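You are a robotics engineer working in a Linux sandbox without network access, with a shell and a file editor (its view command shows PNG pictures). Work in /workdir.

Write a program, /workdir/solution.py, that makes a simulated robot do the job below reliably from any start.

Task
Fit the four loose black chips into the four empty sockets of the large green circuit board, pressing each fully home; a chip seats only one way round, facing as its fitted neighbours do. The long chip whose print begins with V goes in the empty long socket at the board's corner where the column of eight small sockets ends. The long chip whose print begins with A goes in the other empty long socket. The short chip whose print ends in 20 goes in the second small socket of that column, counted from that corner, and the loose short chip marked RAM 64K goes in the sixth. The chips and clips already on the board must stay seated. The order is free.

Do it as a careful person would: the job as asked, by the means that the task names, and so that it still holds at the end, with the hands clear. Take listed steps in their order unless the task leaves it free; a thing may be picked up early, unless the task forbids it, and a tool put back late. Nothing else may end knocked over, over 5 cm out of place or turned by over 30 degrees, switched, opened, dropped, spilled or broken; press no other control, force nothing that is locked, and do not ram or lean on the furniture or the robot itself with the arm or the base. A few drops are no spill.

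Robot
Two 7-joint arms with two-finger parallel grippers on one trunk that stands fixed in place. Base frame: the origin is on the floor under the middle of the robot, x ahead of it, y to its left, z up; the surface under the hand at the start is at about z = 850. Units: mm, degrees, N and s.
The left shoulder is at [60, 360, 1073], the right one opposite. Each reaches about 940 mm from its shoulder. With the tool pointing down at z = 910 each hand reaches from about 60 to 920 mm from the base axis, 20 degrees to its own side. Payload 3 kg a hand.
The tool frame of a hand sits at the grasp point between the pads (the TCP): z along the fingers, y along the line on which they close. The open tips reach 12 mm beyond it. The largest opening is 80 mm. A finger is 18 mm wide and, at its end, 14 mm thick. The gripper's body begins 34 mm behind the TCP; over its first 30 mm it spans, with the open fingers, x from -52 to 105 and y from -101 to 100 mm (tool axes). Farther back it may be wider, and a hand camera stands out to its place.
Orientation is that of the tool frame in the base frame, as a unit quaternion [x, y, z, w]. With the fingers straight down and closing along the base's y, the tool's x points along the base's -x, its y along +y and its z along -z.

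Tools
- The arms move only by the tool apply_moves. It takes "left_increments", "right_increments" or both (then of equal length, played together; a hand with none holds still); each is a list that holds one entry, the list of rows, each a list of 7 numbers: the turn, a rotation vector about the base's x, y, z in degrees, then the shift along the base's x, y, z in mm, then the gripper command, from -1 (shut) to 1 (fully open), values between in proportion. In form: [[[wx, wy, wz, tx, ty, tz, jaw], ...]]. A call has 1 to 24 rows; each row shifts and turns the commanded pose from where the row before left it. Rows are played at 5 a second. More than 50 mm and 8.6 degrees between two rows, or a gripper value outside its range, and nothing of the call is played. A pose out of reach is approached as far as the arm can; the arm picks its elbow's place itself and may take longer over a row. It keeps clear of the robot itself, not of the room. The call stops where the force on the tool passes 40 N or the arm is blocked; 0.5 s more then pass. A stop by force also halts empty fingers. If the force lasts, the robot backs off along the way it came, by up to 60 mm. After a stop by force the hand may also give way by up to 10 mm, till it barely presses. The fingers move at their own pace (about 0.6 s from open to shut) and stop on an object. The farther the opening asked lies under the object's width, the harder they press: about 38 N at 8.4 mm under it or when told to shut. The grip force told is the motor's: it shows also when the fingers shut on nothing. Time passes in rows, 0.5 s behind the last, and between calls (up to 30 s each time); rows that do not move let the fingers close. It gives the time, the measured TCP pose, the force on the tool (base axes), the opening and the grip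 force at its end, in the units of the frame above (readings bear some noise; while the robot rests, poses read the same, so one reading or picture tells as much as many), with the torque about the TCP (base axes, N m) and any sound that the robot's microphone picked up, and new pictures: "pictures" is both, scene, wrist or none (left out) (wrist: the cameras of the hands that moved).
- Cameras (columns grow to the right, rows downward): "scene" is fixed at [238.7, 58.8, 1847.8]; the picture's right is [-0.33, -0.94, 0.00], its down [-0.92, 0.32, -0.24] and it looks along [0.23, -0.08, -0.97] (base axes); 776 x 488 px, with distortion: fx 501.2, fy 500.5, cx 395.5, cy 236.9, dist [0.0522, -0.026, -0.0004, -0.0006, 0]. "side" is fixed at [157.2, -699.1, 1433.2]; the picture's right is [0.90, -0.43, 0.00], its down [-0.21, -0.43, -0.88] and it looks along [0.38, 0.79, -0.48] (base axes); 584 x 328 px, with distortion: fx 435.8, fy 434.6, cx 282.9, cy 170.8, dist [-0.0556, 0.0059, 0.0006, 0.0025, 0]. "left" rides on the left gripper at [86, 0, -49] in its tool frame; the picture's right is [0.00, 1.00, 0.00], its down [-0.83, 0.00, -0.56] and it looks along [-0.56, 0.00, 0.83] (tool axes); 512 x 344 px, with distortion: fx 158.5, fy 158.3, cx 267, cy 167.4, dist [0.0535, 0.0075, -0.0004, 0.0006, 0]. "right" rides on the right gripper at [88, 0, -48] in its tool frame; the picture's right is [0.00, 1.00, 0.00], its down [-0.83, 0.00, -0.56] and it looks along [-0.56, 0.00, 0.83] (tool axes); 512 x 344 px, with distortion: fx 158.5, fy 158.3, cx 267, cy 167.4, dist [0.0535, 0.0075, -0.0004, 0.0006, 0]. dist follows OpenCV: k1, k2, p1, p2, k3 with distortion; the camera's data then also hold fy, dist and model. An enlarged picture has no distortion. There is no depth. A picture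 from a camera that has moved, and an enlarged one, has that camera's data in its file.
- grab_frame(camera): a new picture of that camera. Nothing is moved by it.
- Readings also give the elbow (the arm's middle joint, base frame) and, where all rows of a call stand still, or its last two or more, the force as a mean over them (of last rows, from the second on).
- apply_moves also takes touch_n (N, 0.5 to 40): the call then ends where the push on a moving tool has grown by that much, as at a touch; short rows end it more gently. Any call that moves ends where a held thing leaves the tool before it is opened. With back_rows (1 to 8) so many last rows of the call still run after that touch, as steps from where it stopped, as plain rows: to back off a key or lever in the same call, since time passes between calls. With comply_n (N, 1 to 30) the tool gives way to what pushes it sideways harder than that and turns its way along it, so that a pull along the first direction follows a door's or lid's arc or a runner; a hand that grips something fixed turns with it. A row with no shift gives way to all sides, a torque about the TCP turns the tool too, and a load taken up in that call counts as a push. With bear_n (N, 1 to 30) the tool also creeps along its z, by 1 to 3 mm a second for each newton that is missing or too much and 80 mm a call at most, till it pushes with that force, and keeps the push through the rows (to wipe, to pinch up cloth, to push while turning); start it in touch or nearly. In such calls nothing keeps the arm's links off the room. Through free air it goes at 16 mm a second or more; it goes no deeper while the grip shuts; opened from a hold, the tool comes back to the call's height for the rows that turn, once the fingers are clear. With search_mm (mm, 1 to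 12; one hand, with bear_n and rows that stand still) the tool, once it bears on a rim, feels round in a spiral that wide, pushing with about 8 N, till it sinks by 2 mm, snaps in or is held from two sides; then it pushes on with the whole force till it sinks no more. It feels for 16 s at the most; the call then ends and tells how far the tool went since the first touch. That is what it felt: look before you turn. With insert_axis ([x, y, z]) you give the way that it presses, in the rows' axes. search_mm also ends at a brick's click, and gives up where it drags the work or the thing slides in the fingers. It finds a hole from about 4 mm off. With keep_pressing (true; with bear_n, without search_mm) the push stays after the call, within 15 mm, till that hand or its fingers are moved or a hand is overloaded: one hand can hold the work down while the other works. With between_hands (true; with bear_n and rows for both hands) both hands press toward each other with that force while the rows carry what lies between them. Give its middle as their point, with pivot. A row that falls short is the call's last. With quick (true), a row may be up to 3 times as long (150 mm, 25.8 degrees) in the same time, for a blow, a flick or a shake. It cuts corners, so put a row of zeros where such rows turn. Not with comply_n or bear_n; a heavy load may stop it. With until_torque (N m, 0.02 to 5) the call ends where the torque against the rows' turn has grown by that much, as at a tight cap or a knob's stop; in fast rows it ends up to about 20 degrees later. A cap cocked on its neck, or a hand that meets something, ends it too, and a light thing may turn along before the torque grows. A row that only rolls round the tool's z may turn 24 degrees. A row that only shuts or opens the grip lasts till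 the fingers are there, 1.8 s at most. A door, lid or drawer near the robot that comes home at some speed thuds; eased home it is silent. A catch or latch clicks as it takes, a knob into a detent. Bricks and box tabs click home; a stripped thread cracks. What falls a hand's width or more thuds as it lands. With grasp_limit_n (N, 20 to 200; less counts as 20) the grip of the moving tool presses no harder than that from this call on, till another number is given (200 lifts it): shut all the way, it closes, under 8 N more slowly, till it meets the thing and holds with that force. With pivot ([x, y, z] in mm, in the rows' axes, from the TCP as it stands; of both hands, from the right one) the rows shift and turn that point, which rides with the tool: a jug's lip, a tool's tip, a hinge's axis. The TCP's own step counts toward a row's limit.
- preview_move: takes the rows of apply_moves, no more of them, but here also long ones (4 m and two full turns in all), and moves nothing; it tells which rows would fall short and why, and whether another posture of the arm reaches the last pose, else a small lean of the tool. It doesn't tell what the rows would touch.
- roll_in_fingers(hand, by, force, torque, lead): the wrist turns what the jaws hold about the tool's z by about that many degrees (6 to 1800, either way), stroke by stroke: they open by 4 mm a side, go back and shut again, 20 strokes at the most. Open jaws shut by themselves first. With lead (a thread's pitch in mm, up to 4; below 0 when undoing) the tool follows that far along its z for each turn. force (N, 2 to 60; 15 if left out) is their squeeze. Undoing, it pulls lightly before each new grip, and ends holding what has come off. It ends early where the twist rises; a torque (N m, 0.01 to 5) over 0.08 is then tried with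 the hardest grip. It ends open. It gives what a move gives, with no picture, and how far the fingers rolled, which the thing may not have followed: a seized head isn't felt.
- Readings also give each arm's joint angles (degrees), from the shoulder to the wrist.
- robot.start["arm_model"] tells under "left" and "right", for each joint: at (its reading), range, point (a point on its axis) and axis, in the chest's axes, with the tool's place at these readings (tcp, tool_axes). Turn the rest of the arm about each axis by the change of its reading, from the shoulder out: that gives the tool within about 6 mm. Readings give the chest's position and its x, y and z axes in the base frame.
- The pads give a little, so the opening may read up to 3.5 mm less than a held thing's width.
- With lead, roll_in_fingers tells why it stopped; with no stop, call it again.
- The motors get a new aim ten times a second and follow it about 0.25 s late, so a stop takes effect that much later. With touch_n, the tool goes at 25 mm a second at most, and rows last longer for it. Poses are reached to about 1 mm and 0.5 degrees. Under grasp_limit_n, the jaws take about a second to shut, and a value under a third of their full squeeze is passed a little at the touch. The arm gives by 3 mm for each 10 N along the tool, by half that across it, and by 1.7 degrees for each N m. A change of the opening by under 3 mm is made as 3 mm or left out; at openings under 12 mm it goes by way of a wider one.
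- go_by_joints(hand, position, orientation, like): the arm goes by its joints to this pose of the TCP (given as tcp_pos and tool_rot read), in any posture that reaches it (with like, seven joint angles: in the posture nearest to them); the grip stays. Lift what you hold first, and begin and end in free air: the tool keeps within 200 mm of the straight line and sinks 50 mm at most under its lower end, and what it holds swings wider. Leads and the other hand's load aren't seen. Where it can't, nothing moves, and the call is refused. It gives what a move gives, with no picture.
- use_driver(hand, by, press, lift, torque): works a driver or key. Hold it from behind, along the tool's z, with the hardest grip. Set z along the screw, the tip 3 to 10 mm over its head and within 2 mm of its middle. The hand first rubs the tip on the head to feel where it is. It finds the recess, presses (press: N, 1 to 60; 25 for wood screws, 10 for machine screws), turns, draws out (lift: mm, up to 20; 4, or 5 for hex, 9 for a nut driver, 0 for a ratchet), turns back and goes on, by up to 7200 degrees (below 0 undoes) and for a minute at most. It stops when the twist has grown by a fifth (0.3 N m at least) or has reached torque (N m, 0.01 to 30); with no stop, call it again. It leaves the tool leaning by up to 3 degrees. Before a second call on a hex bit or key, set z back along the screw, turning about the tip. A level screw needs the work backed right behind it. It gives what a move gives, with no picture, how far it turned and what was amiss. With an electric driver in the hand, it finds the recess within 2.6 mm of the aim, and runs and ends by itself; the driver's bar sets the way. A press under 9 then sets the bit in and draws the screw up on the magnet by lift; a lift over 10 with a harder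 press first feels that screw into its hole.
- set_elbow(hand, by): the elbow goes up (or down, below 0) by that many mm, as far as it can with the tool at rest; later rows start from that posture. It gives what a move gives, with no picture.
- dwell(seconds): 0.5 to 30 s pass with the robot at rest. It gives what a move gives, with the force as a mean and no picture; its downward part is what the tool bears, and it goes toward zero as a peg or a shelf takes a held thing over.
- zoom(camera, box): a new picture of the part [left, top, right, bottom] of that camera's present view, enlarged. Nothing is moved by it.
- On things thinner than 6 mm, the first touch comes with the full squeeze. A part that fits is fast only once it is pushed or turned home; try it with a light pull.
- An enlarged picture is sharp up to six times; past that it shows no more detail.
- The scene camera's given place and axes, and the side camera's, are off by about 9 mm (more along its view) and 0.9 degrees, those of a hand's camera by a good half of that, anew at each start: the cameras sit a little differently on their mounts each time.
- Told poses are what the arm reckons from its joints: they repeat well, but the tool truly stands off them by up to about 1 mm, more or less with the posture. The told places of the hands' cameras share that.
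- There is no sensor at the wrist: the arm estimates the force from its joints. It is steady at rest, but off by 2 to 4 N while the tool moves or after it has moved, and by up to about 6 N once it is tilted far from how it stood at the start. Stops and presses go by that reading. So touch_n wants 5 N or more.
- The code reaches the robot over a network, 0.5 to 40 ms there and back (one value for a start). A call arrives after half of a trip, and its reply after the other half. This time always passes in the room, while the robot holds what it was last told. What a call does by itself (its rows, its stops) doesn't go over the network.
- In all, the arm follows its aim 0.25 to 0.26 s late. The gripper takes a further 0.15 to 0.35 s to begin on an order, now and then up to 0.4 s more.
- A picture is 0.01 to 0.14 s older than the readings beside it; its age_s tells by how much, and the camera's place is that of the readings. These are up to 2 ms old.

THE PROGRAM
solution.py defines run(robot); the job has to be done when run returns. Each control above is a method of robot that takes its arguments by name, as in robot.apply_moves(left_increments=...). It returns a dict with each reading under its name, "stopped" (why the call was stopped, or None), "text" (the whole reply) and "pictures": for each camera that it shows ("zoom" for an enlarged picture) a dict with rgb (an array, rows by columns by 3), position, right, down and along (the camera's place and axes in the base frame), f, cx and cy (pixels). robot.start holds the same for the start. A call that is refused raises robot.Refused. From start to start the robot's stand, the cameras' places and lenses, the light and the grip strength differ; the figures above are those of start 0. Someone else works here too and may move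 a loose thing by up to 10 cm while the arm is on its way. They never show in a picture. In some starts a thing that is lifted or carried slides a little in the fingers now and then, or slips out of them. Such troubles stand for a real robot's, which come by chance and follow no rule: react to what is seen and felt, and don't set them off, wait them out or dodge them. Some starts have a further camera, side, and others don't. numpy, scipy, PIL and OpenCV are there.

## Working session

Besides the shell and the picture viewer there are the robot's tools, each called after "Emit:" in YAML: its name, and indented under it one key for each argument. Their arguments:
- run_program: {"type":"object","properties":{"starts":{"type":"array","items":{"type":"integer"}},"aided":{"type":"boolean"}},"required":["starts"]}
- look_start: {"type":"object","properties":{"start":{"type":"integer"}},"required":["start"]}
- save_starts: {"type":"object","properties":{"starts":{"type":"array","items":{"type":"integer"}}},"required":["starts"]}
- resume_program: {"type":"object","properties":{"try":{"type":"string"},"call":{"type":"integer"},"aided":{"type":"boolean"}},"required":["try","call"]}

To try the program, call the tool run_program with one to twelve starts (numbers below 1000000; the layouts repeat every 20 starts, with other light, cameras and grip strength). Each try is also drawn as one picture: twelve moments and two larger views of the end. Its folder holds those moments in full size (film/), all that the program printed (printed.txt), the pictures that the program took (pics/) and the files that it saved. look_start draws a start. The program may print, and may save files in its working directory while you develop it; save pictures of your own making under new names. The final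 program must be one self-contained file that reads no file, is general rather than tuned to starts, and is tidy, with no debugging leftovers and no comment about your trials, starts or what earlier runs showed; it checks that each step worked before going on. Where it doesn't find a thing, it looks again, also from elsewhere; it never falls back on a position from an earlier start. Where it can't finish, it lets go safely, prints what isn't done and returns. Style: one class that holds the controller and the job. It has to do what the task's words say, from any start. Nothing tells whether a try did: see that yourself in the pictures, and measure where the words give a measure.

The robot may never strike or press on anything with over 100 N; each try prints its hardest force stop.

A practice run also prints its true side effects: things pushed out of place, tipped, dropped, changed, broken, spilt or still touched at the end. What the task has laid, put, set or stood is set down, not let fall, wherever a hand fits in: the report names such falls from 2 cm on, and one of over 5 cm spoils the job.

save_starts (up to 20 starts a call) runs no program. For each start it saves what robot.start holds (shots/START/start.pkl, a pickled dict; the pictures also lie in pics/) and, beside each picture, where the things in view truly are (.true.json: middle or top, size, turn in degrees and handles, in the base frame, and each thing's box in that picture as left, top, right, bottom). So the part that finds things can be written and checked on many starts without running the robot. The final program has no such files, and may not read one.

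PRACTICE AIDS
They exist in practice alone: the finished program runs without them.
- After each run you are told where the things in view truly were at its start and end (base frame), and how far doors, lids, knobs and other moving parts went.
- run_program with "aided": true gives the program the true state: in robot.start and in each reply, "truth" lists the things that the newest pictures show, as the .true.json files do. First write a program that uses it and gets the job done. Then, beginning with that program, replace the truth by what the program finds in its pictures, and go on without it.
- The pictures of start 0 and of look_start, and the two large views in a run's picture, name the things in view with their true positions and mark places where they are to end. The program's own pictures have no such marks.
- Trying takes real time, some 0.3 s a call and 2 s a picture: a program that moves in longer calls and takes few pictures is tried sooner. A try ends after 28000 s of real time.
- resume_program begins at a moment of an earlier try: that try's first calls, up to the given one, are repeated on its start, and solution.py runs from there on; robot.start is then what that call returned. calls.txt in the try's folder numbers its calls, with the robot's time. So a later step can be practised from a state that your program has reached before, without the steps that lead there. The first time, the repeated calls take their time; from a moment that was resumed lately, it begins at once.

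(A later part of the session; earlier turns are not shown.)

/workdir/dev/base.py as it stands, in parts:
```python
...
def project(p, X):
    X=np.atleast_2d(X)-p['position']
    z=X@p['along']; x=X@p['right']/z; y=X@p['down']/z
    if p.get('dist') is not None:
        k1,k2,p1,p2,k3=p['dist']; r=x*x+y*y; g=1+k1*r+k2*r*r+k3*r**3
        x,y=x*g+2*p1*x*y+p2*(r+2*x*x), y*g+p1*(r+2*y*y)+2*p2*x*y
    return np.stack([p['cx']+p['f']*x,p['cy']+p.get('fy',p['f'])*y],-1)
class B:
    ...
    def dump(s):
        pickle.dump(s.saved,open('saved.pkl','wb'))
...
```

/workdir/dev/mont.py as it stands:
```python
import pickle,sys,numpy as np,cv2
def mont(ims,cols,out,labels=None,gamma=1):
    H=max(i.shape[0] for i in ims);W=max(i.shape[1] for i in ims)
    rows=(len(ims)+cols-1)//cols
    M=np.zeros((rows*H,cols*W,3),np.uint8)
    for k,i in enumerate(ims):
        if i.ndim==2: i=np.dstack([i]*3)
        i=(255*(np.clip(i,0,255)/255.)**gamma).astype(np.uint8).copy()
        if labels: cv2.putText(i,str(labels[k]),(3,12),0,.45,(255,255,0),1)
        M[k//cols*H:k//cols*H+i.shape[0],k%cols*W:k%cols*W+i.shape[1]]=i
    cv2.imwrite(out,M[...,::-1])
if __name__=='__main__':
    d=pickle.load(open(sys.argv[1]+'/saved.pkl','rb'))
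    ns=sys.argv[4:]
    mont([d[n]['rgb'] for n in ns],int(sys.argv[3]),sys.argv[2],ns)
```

View /workdir/view/a.png

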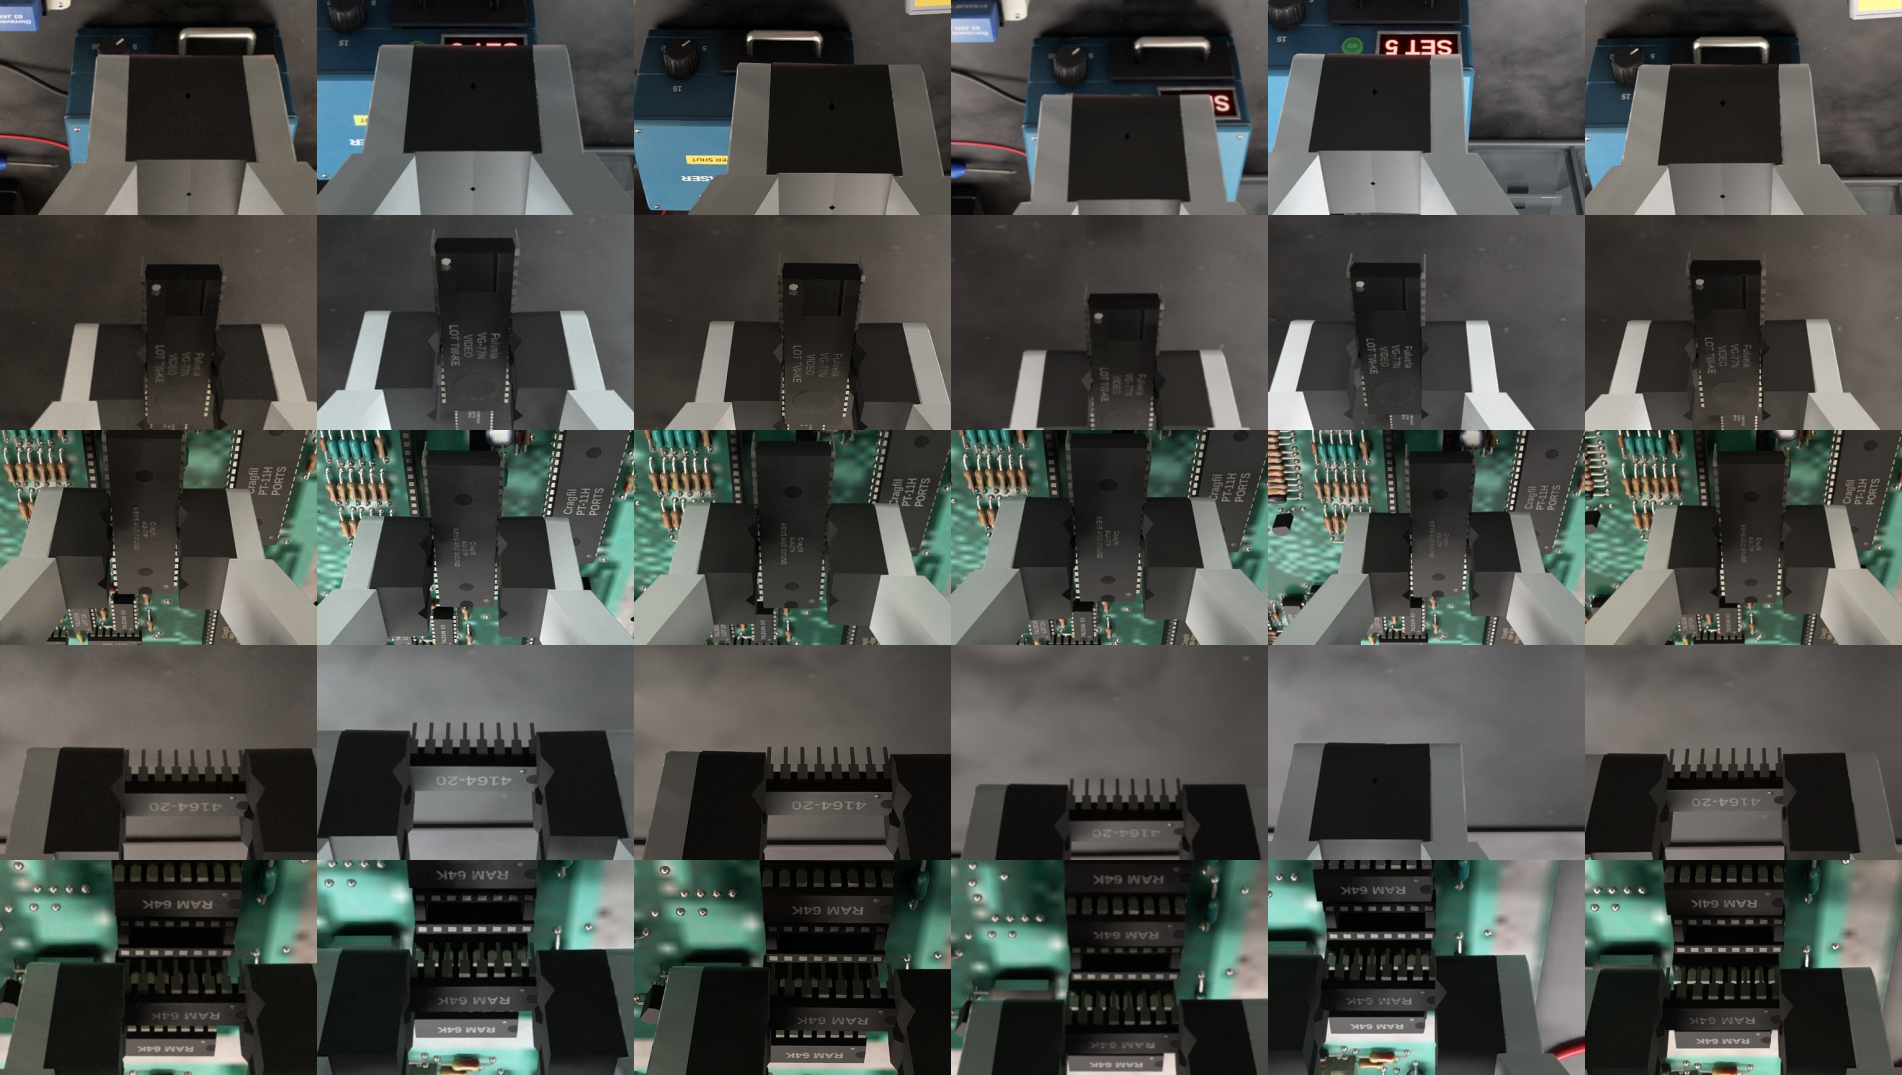

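```bash
cd /workdir
cat > dev/vis.py <<'E'
import numpy as np, cv2, pickle
from scipy.spatial.transform import Rotation as Rot
from scipy.optimize import least_squares
PITCH=2.54
def pose(p=(0,0,0),yaw=0.):
    T=np.eye(4); T[:3,:3]=Rot.from_euler('z',yaw,degrees=True).as_matrix(); T[:3,3]=p; return T
def nudge(v):
    T=np.eye(4); T[:3,:3]=Rot.from_rotvec(v[3:6],degrees=True).as_matrix(); T[:3,3]=v[:3]; return T
def vec(T): return np.r_[T[:3,3],Rot.from_matrix(T[:3,:3]).as_rotvec(degrees=True)]
def app(T,X): return np.asarray(X)@T[:3,:3].T+T[:3,3]
inv=np.linalg.inv
def samp(I,uv):
    s=uv.shape[:-1]; from scipy.ndimage import map_coordinates
    return map_coordinates(I,[uv[...,1].ravel(),uv[...,0].ravel()],order=1,mode='nearest').reshape(s)
class View:
    def __init__(s,p):
        s.rgb=p['rgb']; s.g=s.rgb.astype(np.float32).mean(2); s.f=p['f']; s.c=np.array([p['cx'],p['cy']])
        s.told=np.eye(4); s.told[:3,:3]=Rot.from_matrix(np.stack([p['right'],p['down'],p['along']],1)).as_matrix(); s.told[:3,3]=p['position']
        if 'tcp' in p:
            s.tool=np.eye(4); s.tool[:3,:3]=Rot.from_quat(p['quat']).as_matrix(); s.tool[:3,3]=p['tcp']; s.width=p['width']
        s.s=cv2.GaussianBlur(s.g,(0,0),1.0)
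    def px(s,X): return s.c+s.f*X[...,:2]/X[...,2:]
def profiles(v,T,E,offs):
    a,b=v.px(app(T,E[:,0])),v.px(app(T,E[:,1]))
    d=b-a; n=np.stack([-d[:,1],d[:,0]],1)/np.linalg.norm(d,axis=1)[:,None]
    pts=a[:,None]+d[:,None]*np.linspace(.15,.85,7)[None,:,None]
    q=pts[:,:,None]+n[:,None,None]*offs[None,None,:,None]
    hi=samp(v.s,q+.7*n[:,None,None]).mean(1); lo=samp(v.s,q-.7*n[:,None,None]).mean(1)
    return (a+b)/2,n,hi,lo,np.linalg.norm(d,axis=1)
def score(v,T,E,K,sign):
    m,n,hi,lo,ln=profiles(v,T,E,np.zeros(1))
    r=np.tanh(8*(hi-lo)/(hi+lo+10))[:,0]*np.sqrt(ln)
    s=np.bincount(K,r,len(sign)); return np.where(sign==0,abs(s),sign*s).sum()/np.sqrt(ln).sum()
def measure(v,T,E,K,sign,reach):
    offs=np.arange(-reach,reach+.01,.25)
    m,n,hi,lo,ln=profiles(v,T,E,offs); g=hi-lo
    mid=np.exp(-.5*(offs/(reach*.6))**2)
    s=np.bincount(K,(np.tanh(8*g/(hi+lo+10))*mid).sum(1),len(sign)); sg=np.where(sign==0,np.sign(s),sign)[K]
    g=g*sg[:,None]; k=g.argmax(1); ok=(k>0)&(k<len(offs)-1); i=np.arange(len(k))
    pk=g[i,k]; wgt=np.clip(g-.7*pk[:,None],0,None)*(abs(offs[None]-offs[k][:,None])<2)
    o=(wgt*offs).sum(1)/(wgt.sum(1)+1e-9)
    H,W=v.g.shape; ok&=(m>3).all(1)&(m[:,0]<W-4)&(m[:,1]<H-4)
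    w=ok*np.clip(pk/4,0,1)*np.sqrt(np.clip(ln/10,0,2))
    return m+n*o[:,None],n,w
def resid(v,T,E,obs):
    q,n,w=obs; m=(v.px(app(T,E[:,0]))+v.px(app(T,E[:,1])))/2
    return ((m-q)*n).sum(1)*w
def refine(v,T0,M,sig,reaches=(5,3,2.5,2.5)):
    E,K,sign=M; x=np.zeros(6); sig=np.array(sig,float)
    for r in reaches:
        obs=measure(v,T0@nudge(x),E,K,sign,r)
        x=least_squares(lambda x:np.r_[resid(v,T0@nudge(x),E,obs)/.4,x/sig],x,loss='soft_l1').x
    T=T0@nudge(x); r=resid(v,T,E,obs); w=obs[2]
    return T,np.mean((w>.3)&(abs(r)<.8*w)),np.sqrt((r**2).sum()/(w**2).sum())
def draw(v,T,E,k=2,gamma=.6):
    I=cv2.resize((255*(v.rgb/255.)**gamma).astype(np.uint8),None,fx=k,fy=k,interpolation=cv2.INTER_CUBIC)
    for a,b in zip(v.px(app(T,E[:,0])),v.px(app(T,E[:,1]))):
        cv2.line(I,tuple(np.int32(((a+.5)*k-.5)*16)),tuple(np.int32(((b+.5)*k-.5)*16)),(255,60,0),1,cv2.LINE_AA,4)
    return I
def build(groups):
    E=[];K=[];S=[]
    for k,(sg,segs) in enumerate(groups):
        S.append(sg)
        for a,b in segs:
            a,b=np.array(a,float),np.array(b,float); E.append([a,b]); K.append(k)
    return np.array(E),np.array(K),np.array(S)
def cut(a,b,n):
    P=np.linspace(a,b,n+1); return list(zip(P[:-1],P[1:]))
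def rect(x,y,a,b,z):
    P=[(x-a,y-b,z),(x-a,y+b,z),(x+a,y+b,z),(x+a,y-b,z)]; return [(P[i],P[(i+1)%4]) for i in range(4)]
def socket_model(n,S,a=.65,b=.65,pitch=PITCH):
    return build([(1,[e for x in (np.arange(n)-(n-1)/2)*pitch for y in(-S/2,S/2) for e in rect(x,y,a,b,0)])])
def search(v,T0,M,grid):
    sc=[score(v,T0@nudge(g),*M) for g in grid]; k=int(np.argmax(sc)); return T0@nudge(grid[k]),sc[k]
def ortho(v,T,hx,hy,res,img=None):
    X,Y=np.meshgrid(np.arange(-round(hx/res),round(hx/res)+1)*res,-np.arange(-round(hy/res),round(hy/res)+1)*res)
    uv=v.px(app(T,np.stack([X,Y,0*X],-1))).astype(np.float32)
    return cv2.remap(v.g if img is None else img,uv[...,0],uv[...,1],cv2.INTER_LINEAR,borderMode=cv2.BORDER_REPLICATE)
def match_rows(v,T,n,S,rng=8,res=.15):
    hx,hy=n*PITCH/2+2.5,S/2+1.2
    X,Y=np.meshgrid(np.arange(-round(hx/res),round(hx/res)+1)*res,np.arange(-round(hy/res),round(hy/res)+1)*res)
    t=((abs(abs(Y)-S/2)<.6)&(abs(X)<n*PITCH/2))*-np.cos(2*np.pi*X/PITCH)
    I=np.log(ortho(v,T,hx+rng,hy+rng,res)+8)
    r=cv2.matchTemplate(I,t.astype(np.float32),cv2.TM_CCOEFF); _,m,_,(j,i)=cv2.minMaxLoc(r)
    return T@pose(((j-(r.shape[1]-1)/2)*res,-(i-(r.shape[0]-1)/2)*res,0)),m
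E
cat > /tmp/s.py <<'E'
import sys; sys.path.insert(0,'dev')
from vis import *; from mont import mont
np.set_printoptions(precision=2,suppress=True,linewidth=160)
d=pickle.load(open('runs/004_start0/saved.pkl','rb')); d5=pickle.load(open('runs/005_start0/saved.pkl','rb'))
ims=[]
for hand,L in (('left',[('V','V',(622,51),20,15.24),('s2','S',(667,86),8,7.62),('s6','U',(719,86.4),8,7.62)]),('right',[('A','A',(650,-143),20,15.24)])):
    O=[]
    for j,(n,n5,C,N,S) in enumerate(L):
        for p in [d[f'{n}{k}'] for k in range(5)]+[d5[n5+'_sock']]:
            v=View(p); M=socket_model(N,S)
            T,m=max((match_rows(v,inv(v.told)@pose((*C,860.4+dz),90),N,S,5) for dz in np.arange(-8,9,1.5)),key=lambda a:a[1])
            T,q,r=refine(v,T,M,[3,3,3,2,2,2]); O.append((j,v,T,N,S,measure(v,T,*M,2.5)))
            print(n,vec(pose(yaw=-90)@pose((-C[0],-C[1],-860.4))@v.told@T),q,round(r,2))
        ims.append(draw(v,T,M[0]))
    def f(x):
        R=[]
        for j,v,T,N,S,obs in O:
            f0=v.f; v.f=f0*(1+x[6]/100); s=x[10+4*j:14+4*j]
            R.append(resid(v,inv(v.told@nudge(x[:6]))@pose(np.array([*L[j][2],860.4])+s[:3],90+s[3]),socket_model(N,S+x[9],.65+x[7],.65+x[8])[0],obs)); v.f=f0
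        return np.r_[np.concatenate(R),x[:3]/5,x[12::4]*10]
    r=least_squares(f,np.zeros(10+4*len(L)),loss='soft_l1',f_scale=.5); print(r.x,np.std(r.fun))
mont(ims,2,'view/a.png')
E
python3 /tmp/s.py
```

```text
V [ 3.49  2.56  4.23  4.98 -0.31 -0.28] 0.925 0.42
V [ 3.33  2.53  4.71  3.23 -0.2  -0.29] 0.99375 0.3
V [ 3.3   2.49  4.13  3.41  1.39 -0.48] 0.91875 0.42
V [ 3.81  2.67  4.33 -4.71 -0.53 -0.42] 0.93125 0.45
V [ 3.56  2.32  3.8   1.87 -1.75 -0.18] 0.95 0.41
V [ 0.6  -3.2   4.21  1.52  1.21 -0.53] 0.95625 0.39
s2 [ 3.7   2.41  5.47 -1.29 -0.02 -0.35] 1.0 0.28
s2 [ 3.55  2.49  4.87 -2.43 -0.03 -0.41] 1.0 0.26
s2 [ 3.94  2.57  5.82 -0.8  -2.19 -0.23] 1.0 0.26
s2 [ 4.15  2.21  4.97  1.22 -0.   -0.33] 1.0 0.34
s2 [ 3.58  2.33  6.07 -0.41  1.82 -0.44] 1.0 0.29
s2 [ 3.31 -2.94  7.18 -0.   -1.86  0.29] 0.359375 0.89
s6 [ 3.52  2.41  5.13 -1.29  0.4  -0.37] 1.0 0.28
s6 [ 3.31  2.26  5.07 -1.88  0.33 -0.35] 1.0 0.27
s6 [ 3.84  2.49  5.66 -1.16 -1.78 -0.25] 1.0 0.26
s6 [ 3.85  2.37  5.18  0.81  0.23 -0.32] 0.984375 0.38
s6 [ 3.38  2.46  5.95 -0.47  1.18 -0.47] 1.0 0.27
s6 [ 3.76  2.3   4.89 -0.3   0.12 -0.37] 0.75 0.65
[-4.77 -2.08  4.34 -0.33  0.51 -0.31  0.12  0.06 -0.02 -0.08 -1.02 -0.62 -0.01  0.2  -0.77 -0.33  0.1   0.18 -0.9  -0.44 -0.07  0.18] 6.313552502412433
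A [-1.16  3.65 -2.25 -3.95  0.25 -0.42] 0.875 0.49
A [-1.09  3.58 -2.16  3.8   0.12 -0.49] 0.9875 0.26
A [-0.95  3.77 -2.88 -0.14  1.46 -0.44] 0.9125 0.44
A [ -0.73   3.31  -4.12 -18.06  -0.13  -0.49] 0.5 0.17
A [-0.47  3.42 -2.91  0.61 -1.61 -0.45] 0.875 0.46
A [ 1.97 -4.34  3.98  1.88 -0.48  0.89] 0.175 1.08
[ 7.89  2.32 -1.59 -0.03 -0.54 -0.96  1.3   0.03 -0.05 -0.21 -1.64  4.58 -0.    0.03] 0.7905889734697551
```

View /workdir/view/a.png

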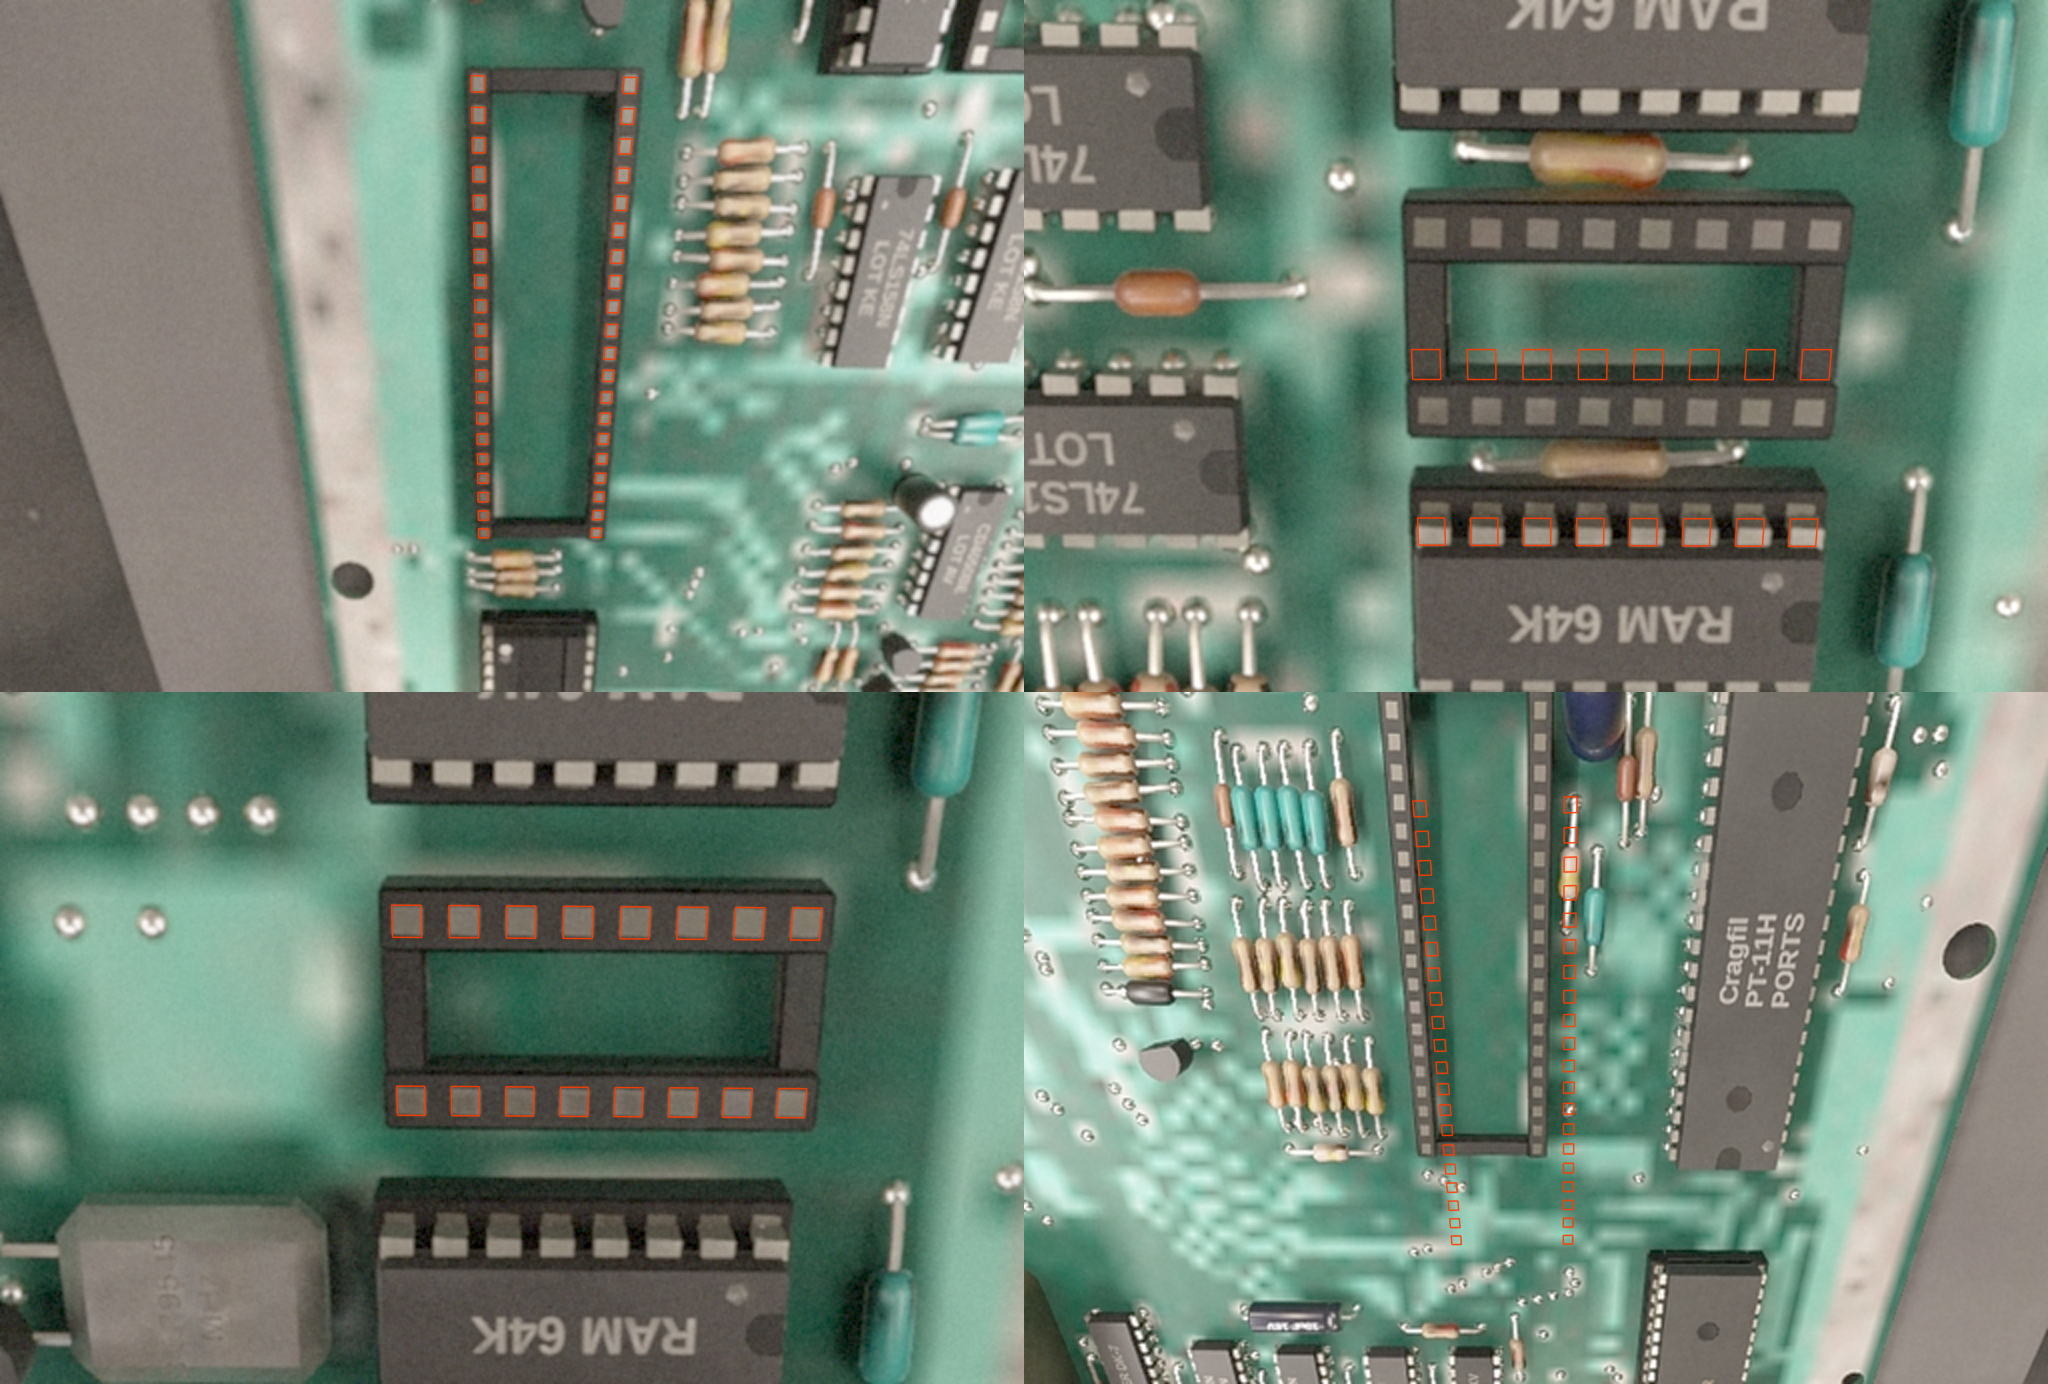

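```bash
cd /workdir && cat >> dev/vis.py <<'E'
def finger_model(w,y0=8.6,y1=8.6,z0=-5.6,z1=8.5,x=8.75):
    g=[]
    g.append((1,cut((x,-w/2-y0,z0+.5),(x,-w/2-y1,z1),7)))
    g.append((1,cut((x,w/2+y1,z1),(x,w/2+y0,z0+.5),7)))
    g.append((1,cut((x,w/2+6.8,z0),(x,w/2+.8,z0),3)+cut((x,-w/2-.8,z0),(x,-w/2-6.8,z0),3)))
    E,K,S=build(g); return E,K,-S
def shift_search(v,T,M,depths,rng):
    """best image shift for each depth"""
    E,K,sign=M; best=(-1,None)
    L=np.log(cv2.GaussianBlur(v.g,(0,0),1.6)+8); G=[np.tanh(cv2.Sobel(L,-1,1,0)*1.5),np.tanh(cv2.Sobel(L,-1,0,1)*1.5)]
    G=np.dstack([np.pad(g,rng) for g in G])
    c=app(T,E.reshape(-1,3).mean(0))
    for d in depths:
        U=T.copy(); U[:3,3]+=c/np.linalg.norm(c)*d
        a,b=v.px(app(U,E[:,0])),v.px(app(U,E[:,1])); t=np.zeros((*v.g.shape,2),np.float32)
        n=np.stack([a[:,1]-b[:,1],b[:,0]-a[:,0]],1); n*=(sign[K]/np.linalg.norm(n,axis=1))[:,None]
        for s in np.linspace(.1,.9,5):
            q=np.round(a+s*(b-a)).astype(int); ok=(q>=0).all(1)&(q<v.g.shape[::-1]).all(1); t[q[ok,1],q[ok,0]]+=n[ok]
        _,m,_,ij=cv2.minMaxLoc(cv2.matchTemplate(G,t,cv2.TM_CCORR)); m/=5*len(E)
        U[:2,3]+=(np.array(ij)-rng)/v.f*app(U,E.reshape(-1,3).mean(0))[2]
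        if m>best[0]: best=(m,U)
    return best[1],best[0]
E
cat > /tmp/f.py <<'E'
import sys; sys.path.insert(0,'dev')
from vis import *; from mont import mont
np.set_printoptions(precision=2,suppress=True,linewidth=160)
ims=[];ALL=[];TC={}
for s in range(6):
    d=pickle.load(open(f'runs/005_start{s}/saved.pkl','rb'))
    for h in('left','right'):
        v=View(d['fing_'+h]); M=finger_model(v.width); T0=inv(v.told)@v.tool
        T,m=max((shift_search(v,T0,(M[0],M[1],M[2]*k),np.arange(-14,15,1.),130)+(k,) for k in(1,-1)),key=lambda a:a[1])[:2]
        T,q,r=refine(v,T,M,[9,9,9,.01,.01,.01]); print(s,h,vec(inv(T0))[:3],vec(inv(T0)@T),round(m,2),q,round(r,2),v.width,d['w'+h]['cx'],d['w'+h]['fy'])
        ims.append(cv2.resize(draw(v,T,M[0],1),None,fx=.5,fy=.5)); O=[]
        for n in ['fing_'+h]+[a+'_'+b for a in('VSU' if h=='left' else 'A') for b in('at','held','hover')]:
            v=View(d[n]); M=finger_model(v.width); U,q,r=refine(v,T,M,[1,1,1,.3,.3,.3],(8,5,3)); O.append((v,measure(v,U,*M,2.5)))
        ALL.append((T,O,(s,h)))
def f(x):
    return np.concatenate([resid(v,T@nudge(x[3+6*k:9+6*k]),finger_model(v.width+x[2]*(v.width>1),8.6+x[0],8.6+x[1])[0],obs) for k,(T,O,_) in enumerate(ALL) for v,obs in O]+[x[3:].reshape(-1,6)[:,3:].ravel()])
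r=least_squares(f,np.zeros(3+6*len(ALL)),loss='soft_l1',f_scale=.5); print(r.x[:3],np.std(r.fun)); print(r.x[3:].reshape(-1,6))
mont(ims,6,'view/a.png')
E
python3 /tmp/f.py
```

```text
0 left [ 87.1   -0.47 -49.2 ] [-0.03  3.96 -2.68 -0.    0.    0.  ] 0.96 1.0 0.17 0.0 267.0 158.3
0 right [ 86.81   0.23 -47.25] [ 6.08 -2.14  5.19 -0.    0.    0.  ] 0.94 0.6 0.21 0.0 267.0 158.3
1 left [ 85.8   -0.87 -49.8 ] [ 4.47 -0.95 -4.2  -0.    0.   -0.  ] 1.01 1.0 0.16 0.0 267.0 158.3
1 right [ 85.9    0.97 -48.5 ] [ 1.33 -1.42  1.12 -0.    0.    0.  ] 1.01 1.0 0.24 0.0 267.0 158.3
2 left [ 86.3    0.04 -49.13] [ 1.11  5.21 -4.73 -0.    0.    0.  ] 0.91 0.85 0.49 0.0 267.0 158.3
2 right [ 85.2   -0.64 -48.67] [ 4.32 -0.13  1.15 -0.    0.    0.  ] 1.01 1.0 0.23 0.0 267.0 158.3
3 left [ 86.2   -0.74 -49.3 ] [-10.46   2.13  -2.88   0.     0.    -0.  ] 1.0 1.0 0.2 0.0 267.0 158.3
3 right [ 85.3    1.04 -48.57] [5.63 0.63 1.63 0.   0.   0.  ] 1.01 1.0 0.2 0.0 267.0 158.3
4 left [ 86.4   -0.43 -49.3 ] [-5.12 -8.15  1.36 -0.    0.    0.  ] 0.77 1.0 0.16 0.0 267.0 158.3
4 right [ 85.3    0.16 -48.9 ] [-9.56  4.07 10.27  0.    0.   -0.  ] 0.89 1.0 0.22 0.0 267.0 158.3
5 left [ 85.6    0.63 -49.2 ] [-5.41 -3.42 -0.02  0.    0.   -0.  ] 0.99 1.0 0.26 0.0 267.0 158.3
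5 right [ 86.41  -0.43 -48.75] [-4.18 -0.16  7.69  0.    0.   -0.  ] 1.01 1.0 0.25 0.0 267.0 158.3
[0.12 0.17 0.54] 0.7440842368026825
[[-1.35  0.03  0.72  0.02  0.05  0.34]
 [-1.19 -0.1  -0.28 -0.11  0.07  0.42]
 [-1.2   0.    0.66 -0.06 -0.03 -0.05]
 [-1.31 -0.05  0.78 -0.21  0.09  0.04]
 [-1.3   0.06  0.68 -0.5   0.11  0.11]
 [-1.23 -0.04  0.75 -0.03  0.02  0.39]
 [-1.44  0.08  0.64  0.15 -0.09 -0.18]
 [-1.2  -0.05  0.77  0.14  0.06  0.34]
 [-1.45 -0.17  0.75 -0.07 -0.2   0.22]
 [-1.46  0.1   0.91  0.19  0.01 -0.18]
 [-1.17 -0.07  0.62  0.36  0.01  0.02]
 [-1.39 -0.02  0.86  0.29 -0.01  0.24]]
```

```bash
cd /workdir && cat > /tmp/c.py <<'E'
import sys; sys.path.insert(0,'dev')
from vis import *; from mont import mont
d=pickle.load(open('runs/005_start1/saved.pkl','rb'))
def c(n,x,y,w,h,k): return cv2.resize(d[n]['rgb'][y:y+h,x:x+w],None,fx=k,fy=k,interpolation=cv2.INTER_CUBIC)
mont([c('S_held',120,110,270,180,1.9),d['S_top']['rgb'],d['S_at']['rgb'],d['V_top']['rgb'],d['A_held']['rgb'],d['A_at']['rgb']],3,'view/a.png',gamma=.6)
E
python3 /tmp/c.py
```

```text
(no output)
```

View /workdir/view/a.png

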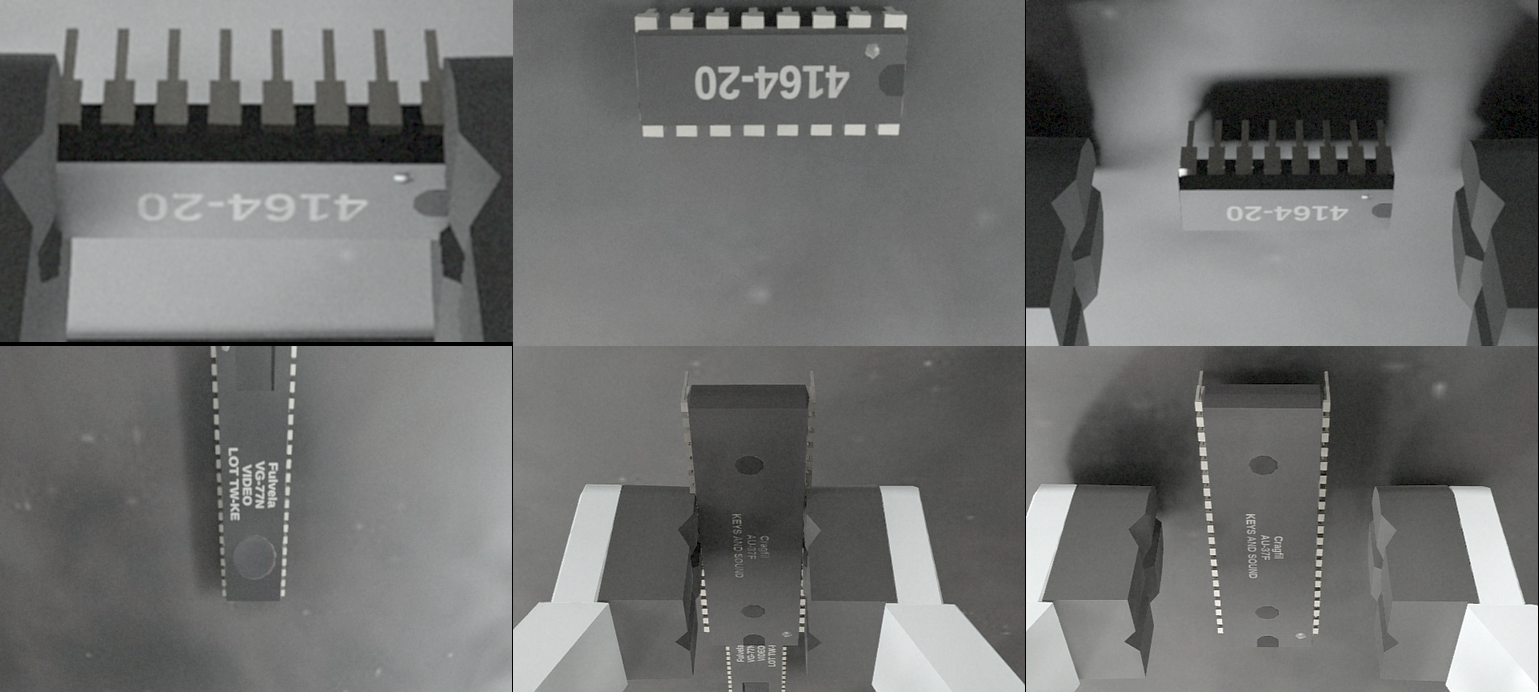

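```bash
cd /workdir && cat >> dev/vis.py <<'E'
def chip_model(n,g):
    Lt,Wt,Po,Zs,Zw,H,Zb,a,b=g; xs=(np.arange(n)-(n-1)/2)*PITCH; G=[];F=[]
    for s in(1,-1):
        r=lambda L:[((s*p[0],s*p[1],p[2]),(s*q[0],s*q[1],q[2])) for p,q in L]
        def add(sg,nrm,L): G.append((sg,r(L))); F.append((s*nrm[0],s*nrm[1],nrm[2]))
        add(1,(0,0,1),[e for x in xs for e in(((x-a,Po-.7,-Zs),(x-a,Po,-Zs)),((x+a,Po,-Zs),(x+a,Po-.7,-Zs)))])
        add(0,(0,0,1),[((x-a,Po,-Zs),(x+a,Po,-Zs)) for x in xs])
        add(1,(0,1,0),[e for x in xs for e in(((x-a,Po,-Zs),(x-a,Po,-Zs-1.)),((x+a,Po,-Zs-1.),(x+a,Po,-Zs)))])
        add(0,(0,1,0),[e for x in xs for e in(((x-b,Po,-Zw-.2),(x-b,Po,-H)),((x+b,Po,-H),(x+b,Po,-Zw-.2)),((x-b,Po,-H),(x+b,Po,-H)))])
        add(0,(0,0,1),cut((-Lt+1,Wt,0),(Lt-1,Wt,0),n))
        add(0,(0,0,1),cut((Lt,Wt-.2,0),(Lt,-Wt+.2,0),n//2))
        add(0,(1,0,0),cut((Lt,Wt-.2,-Zb),(Lt,-Wt+.2,-Zb),n//2))
    return build(G)+(np.array(F,float),)
def blocked(P,c,lo,hi):
    d=c-P; d=np.where(abs(d)<1e-9,1e-9,d); t0=(np.array(lo)-P)/d; t1=(np.array(hi)-P)/d
    return np.maximum(np.minimum(t0,t1).max(-1),0)<np.maximum(t0,t1).min(-1)
def visible(M,T,g,tool=None,w=0):
    E,K,S,F=M; c=inv(T)[:3,3]; m=E.mean(1); d=c-m; d/=np.linalg.norm(d,axis=1)[:,None]
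    ok=((d*F[K]).sum(1)>.35)&~blocked(m,c,(-g[0]+.05,-g[1]+.05,-g[6]),(g[0]-.05,g[1]-.05,-.02))
    if tool is not None:
        P=app(inv(tool)@T,m); c=inv(tool)[:3,3]
        ok&=~blocked(P,c,(-9,w/2-.2,-30),(9,w/2+14,12.3))&~blocked(P,c,(-9,-w/2-14,-30),(9,-w/2+.2,12.3))
    return ok
E
cat > /tmp/g.py <<'E'
import sys; sys.path.insert(0,'dev')
from vis import *; from mont import mont
from scipy.sparse import lil_matrix
np.set_printoptions(precision=2,suppress=True,linewidth=160)
G={8:np.array([9.6,3.1,3.95,1.8,3.8,6.8,3.5,.75,.25]),20:np.array([25.8,6.7,7.75,1.9,4.,7.2,3.8,.75,.25])}
D=[pickle.load(open(f'runs/005_start{s}/saved.pkl','rb')) for s in range(6)]
OFF=[(0,0),(-50,-50),(0,-50)]*2; CAL={}
for s,d in enumerate(D):
    for h in('left','right'):
        v=View(d['fing_'+h]); M=finger_model(0,8.75,8.75); T0=inv(v.told)@v.tool
        T,m=shift_search(v,T0,M,np.arange(-14,15,1.),130)
        v=View(d['V_at' if h=='left' else 'A_at']); T,q,r=refine(v,T,finger_model(v.width,9,9.04),[9,9,9,.01,.01,.5],(8,5,3,2.5)); CAL[s,h]=T
pickle.dump(CAL,open('/tmp/cal.pkl','wb'))
ims=[]
for N,L in((8,[('S',(470,150)),('U',(400,110))]),(20,[('V',(450,50)),('A',(450,-50))])):
  for it in range(3):
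    g=G[N]; O=[]; M=chip_model(N,g)
    for s,d in enumerate(D):
        for n,C in L:
            for k in('top','at'):
                v=View(d[n+'_'+k]); X=CAL[s,'right' if n=='A' else 'left']
                T0=X@inv(v.tool)@pose((C[0]+OFF[s][0],C[1]+OFF[s][1],850+g[5]),90)
                ok=visible(M,T0,g,X,v.width); m=(M[0][ok],M[1][ok],M[2])
                a=np.arange(-1.25,1.3,.25)
                T,sc=search(v,T0,m,np.array([(x,y,0,0,0,0) for x in a for y in a]))
                T,q,r=refine(v,T,m,[1,1,1,.3,.3,.5],(4,3,2.5)); O.append((v,T0,ok,measure(v,T,*m,2.5),vec(inv(T0)@T),k))
                if it==2 and s==1 and n in'SA': ims.append(draw(v,T,m[0],1))
    def f(x):
        E=chip_model(N,g+x[:9])[0]
        return np.concatenate([np.r_[resid(v,T0@nudge(x[9+6*j:15+6*j]),E[ok],obs)/.5,(x[9+6*j:15+6*j]-[0,0,x[5],0,0,0])/(np.array([.4,.4,.4,.3,.3,.3])*(1 if k=='at' else 2))] for j,(v,T0,ok,obs,_,k) in enumerate(O)]+[x[:9]])
    x0=np.r_[np.zeros(9),np.concatenate([o[4] for o in O])]; J=lil_matrix((len(f(x0)),len(x0))); J[:,:9]=1; i=0
    for j,o in enumerate(O): J[i:i+o[2].sum()+6,9+6*j:15+6*j]=1; i+=o[2].sum()+6
    r=least_squares(f,x0,loss='soft_l1',jac_sparsity=J,max_nfev=30); G[N]=g+r.x[:9]; print(N,G[N],np.std(r.fun))
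  P=r.x[9:].reshape(-1,2,6); print('top',P[:,0].mean(0),P[:,0].std(0)); print('at ',P[:,1].mean(0),P[:,1].std(0))
mont(ims,2,'view/a.png')
E
time python3 /tmp/g.py
```

```text
8 [9.6  3.05 3.97 1.56 3.81 6.88 3.5  0.78 0.31] 1.2527379748526133
8 [9.57 3.04 4.01 1.42 4.08 6.86 3.5  0.78 0.32] 1.1944321263239122
8 [9.57 3.03 4.03 1.39 4.11 6.84 3.5  0.78 0.32] 1.1814335477980045
top [-0.43 -0.36 -0.61  0.03 -0.01  0.08] [0.74 0.52 1.24 0.28 0.07 0.28]
at  [-0.43  3.6   2.25  0.2  -0.08  0.17] [0.2  1.96 0.87 0.66 0.18 0.3 ]
20 [25.73  6.69  7.73  1.74  4.    7.51  3.76  0.79  0.25] 0.675524866640051
20 [25.7   6.71  7.73  1.7   4.    8.22  3.61  0.79  0.25] 0.6557200692838754
20 [25.65  6.71  7.73  1.65  4.    9.56  3.5   0.79  0.25] 0.6005014270392152
top [ 0.11  0.04  1.52 -0.18  0.08  0.03] [0.81 0.54 1.09 0.62 0.26 0.38]
at  [ 0.4   0.17  0.97 -0.06  0.23 -0.  ] [2.5  0.41 0.79 0.19 0.78 0.32]
real	0m14.016s
user	0m14.065s
sys	0m0.148s
```

View /workdir/view/a.png

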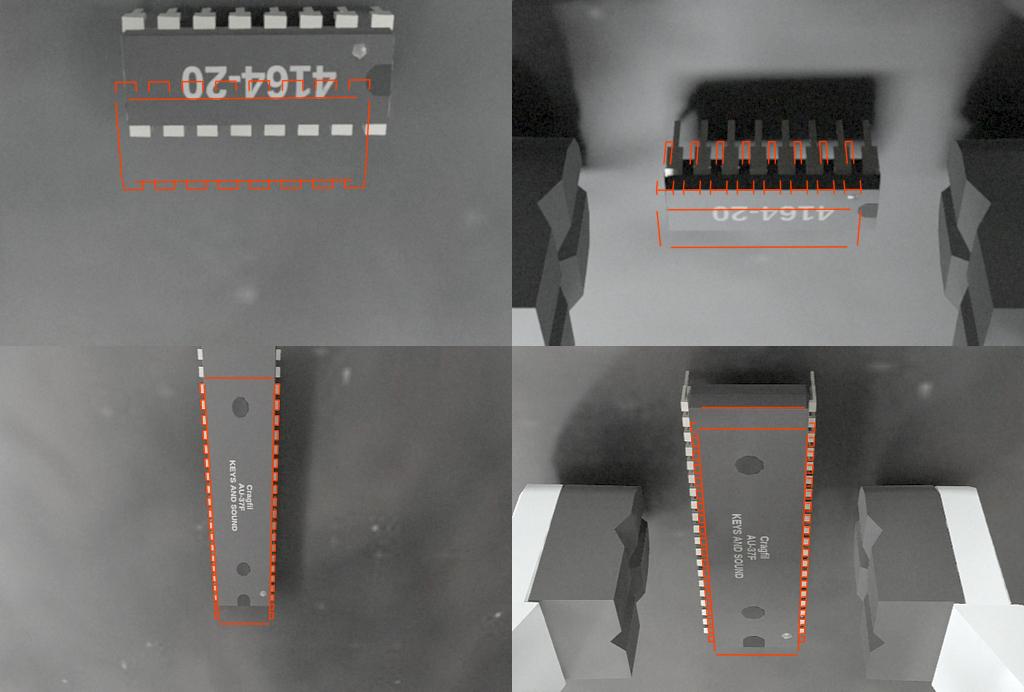

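```bash
cd /workdir && cat > /tmp/h.py <<'E'
import sys; sys.path.insert(0,'dev')
from vis import *; from mont import mont
np.set_printoptions(precision=2,suppress=True,linewidth=160)
d=pickle.load(open('runs/005_start1/saved.pkl','rb')); CAL=pickle.load(open('/tmp/cal.pkl','rb')); ims=[]
for n,h in(('fing_left','left'),('S_at','left'),('A_at','right')):
    v=View(d[n]); w=v.width; E=finger_model(w,9,9)[0]
    E=np.concatenate([E,[[(8.75,-w/2,12),(8.75,-w/2-9,12)],[(-8.75,-w/2,-5.6),(8.75,-w/2,-5.6)],[(-8.75,w/2,-5.6),(8.75,w/2,-5.6)]]])
    ims.append(draw(v,CAL[1,h],E,1))
mont(ims,3,'view/a.png')
E
python3 /tmp/h.py
```

```text
(no output)
```

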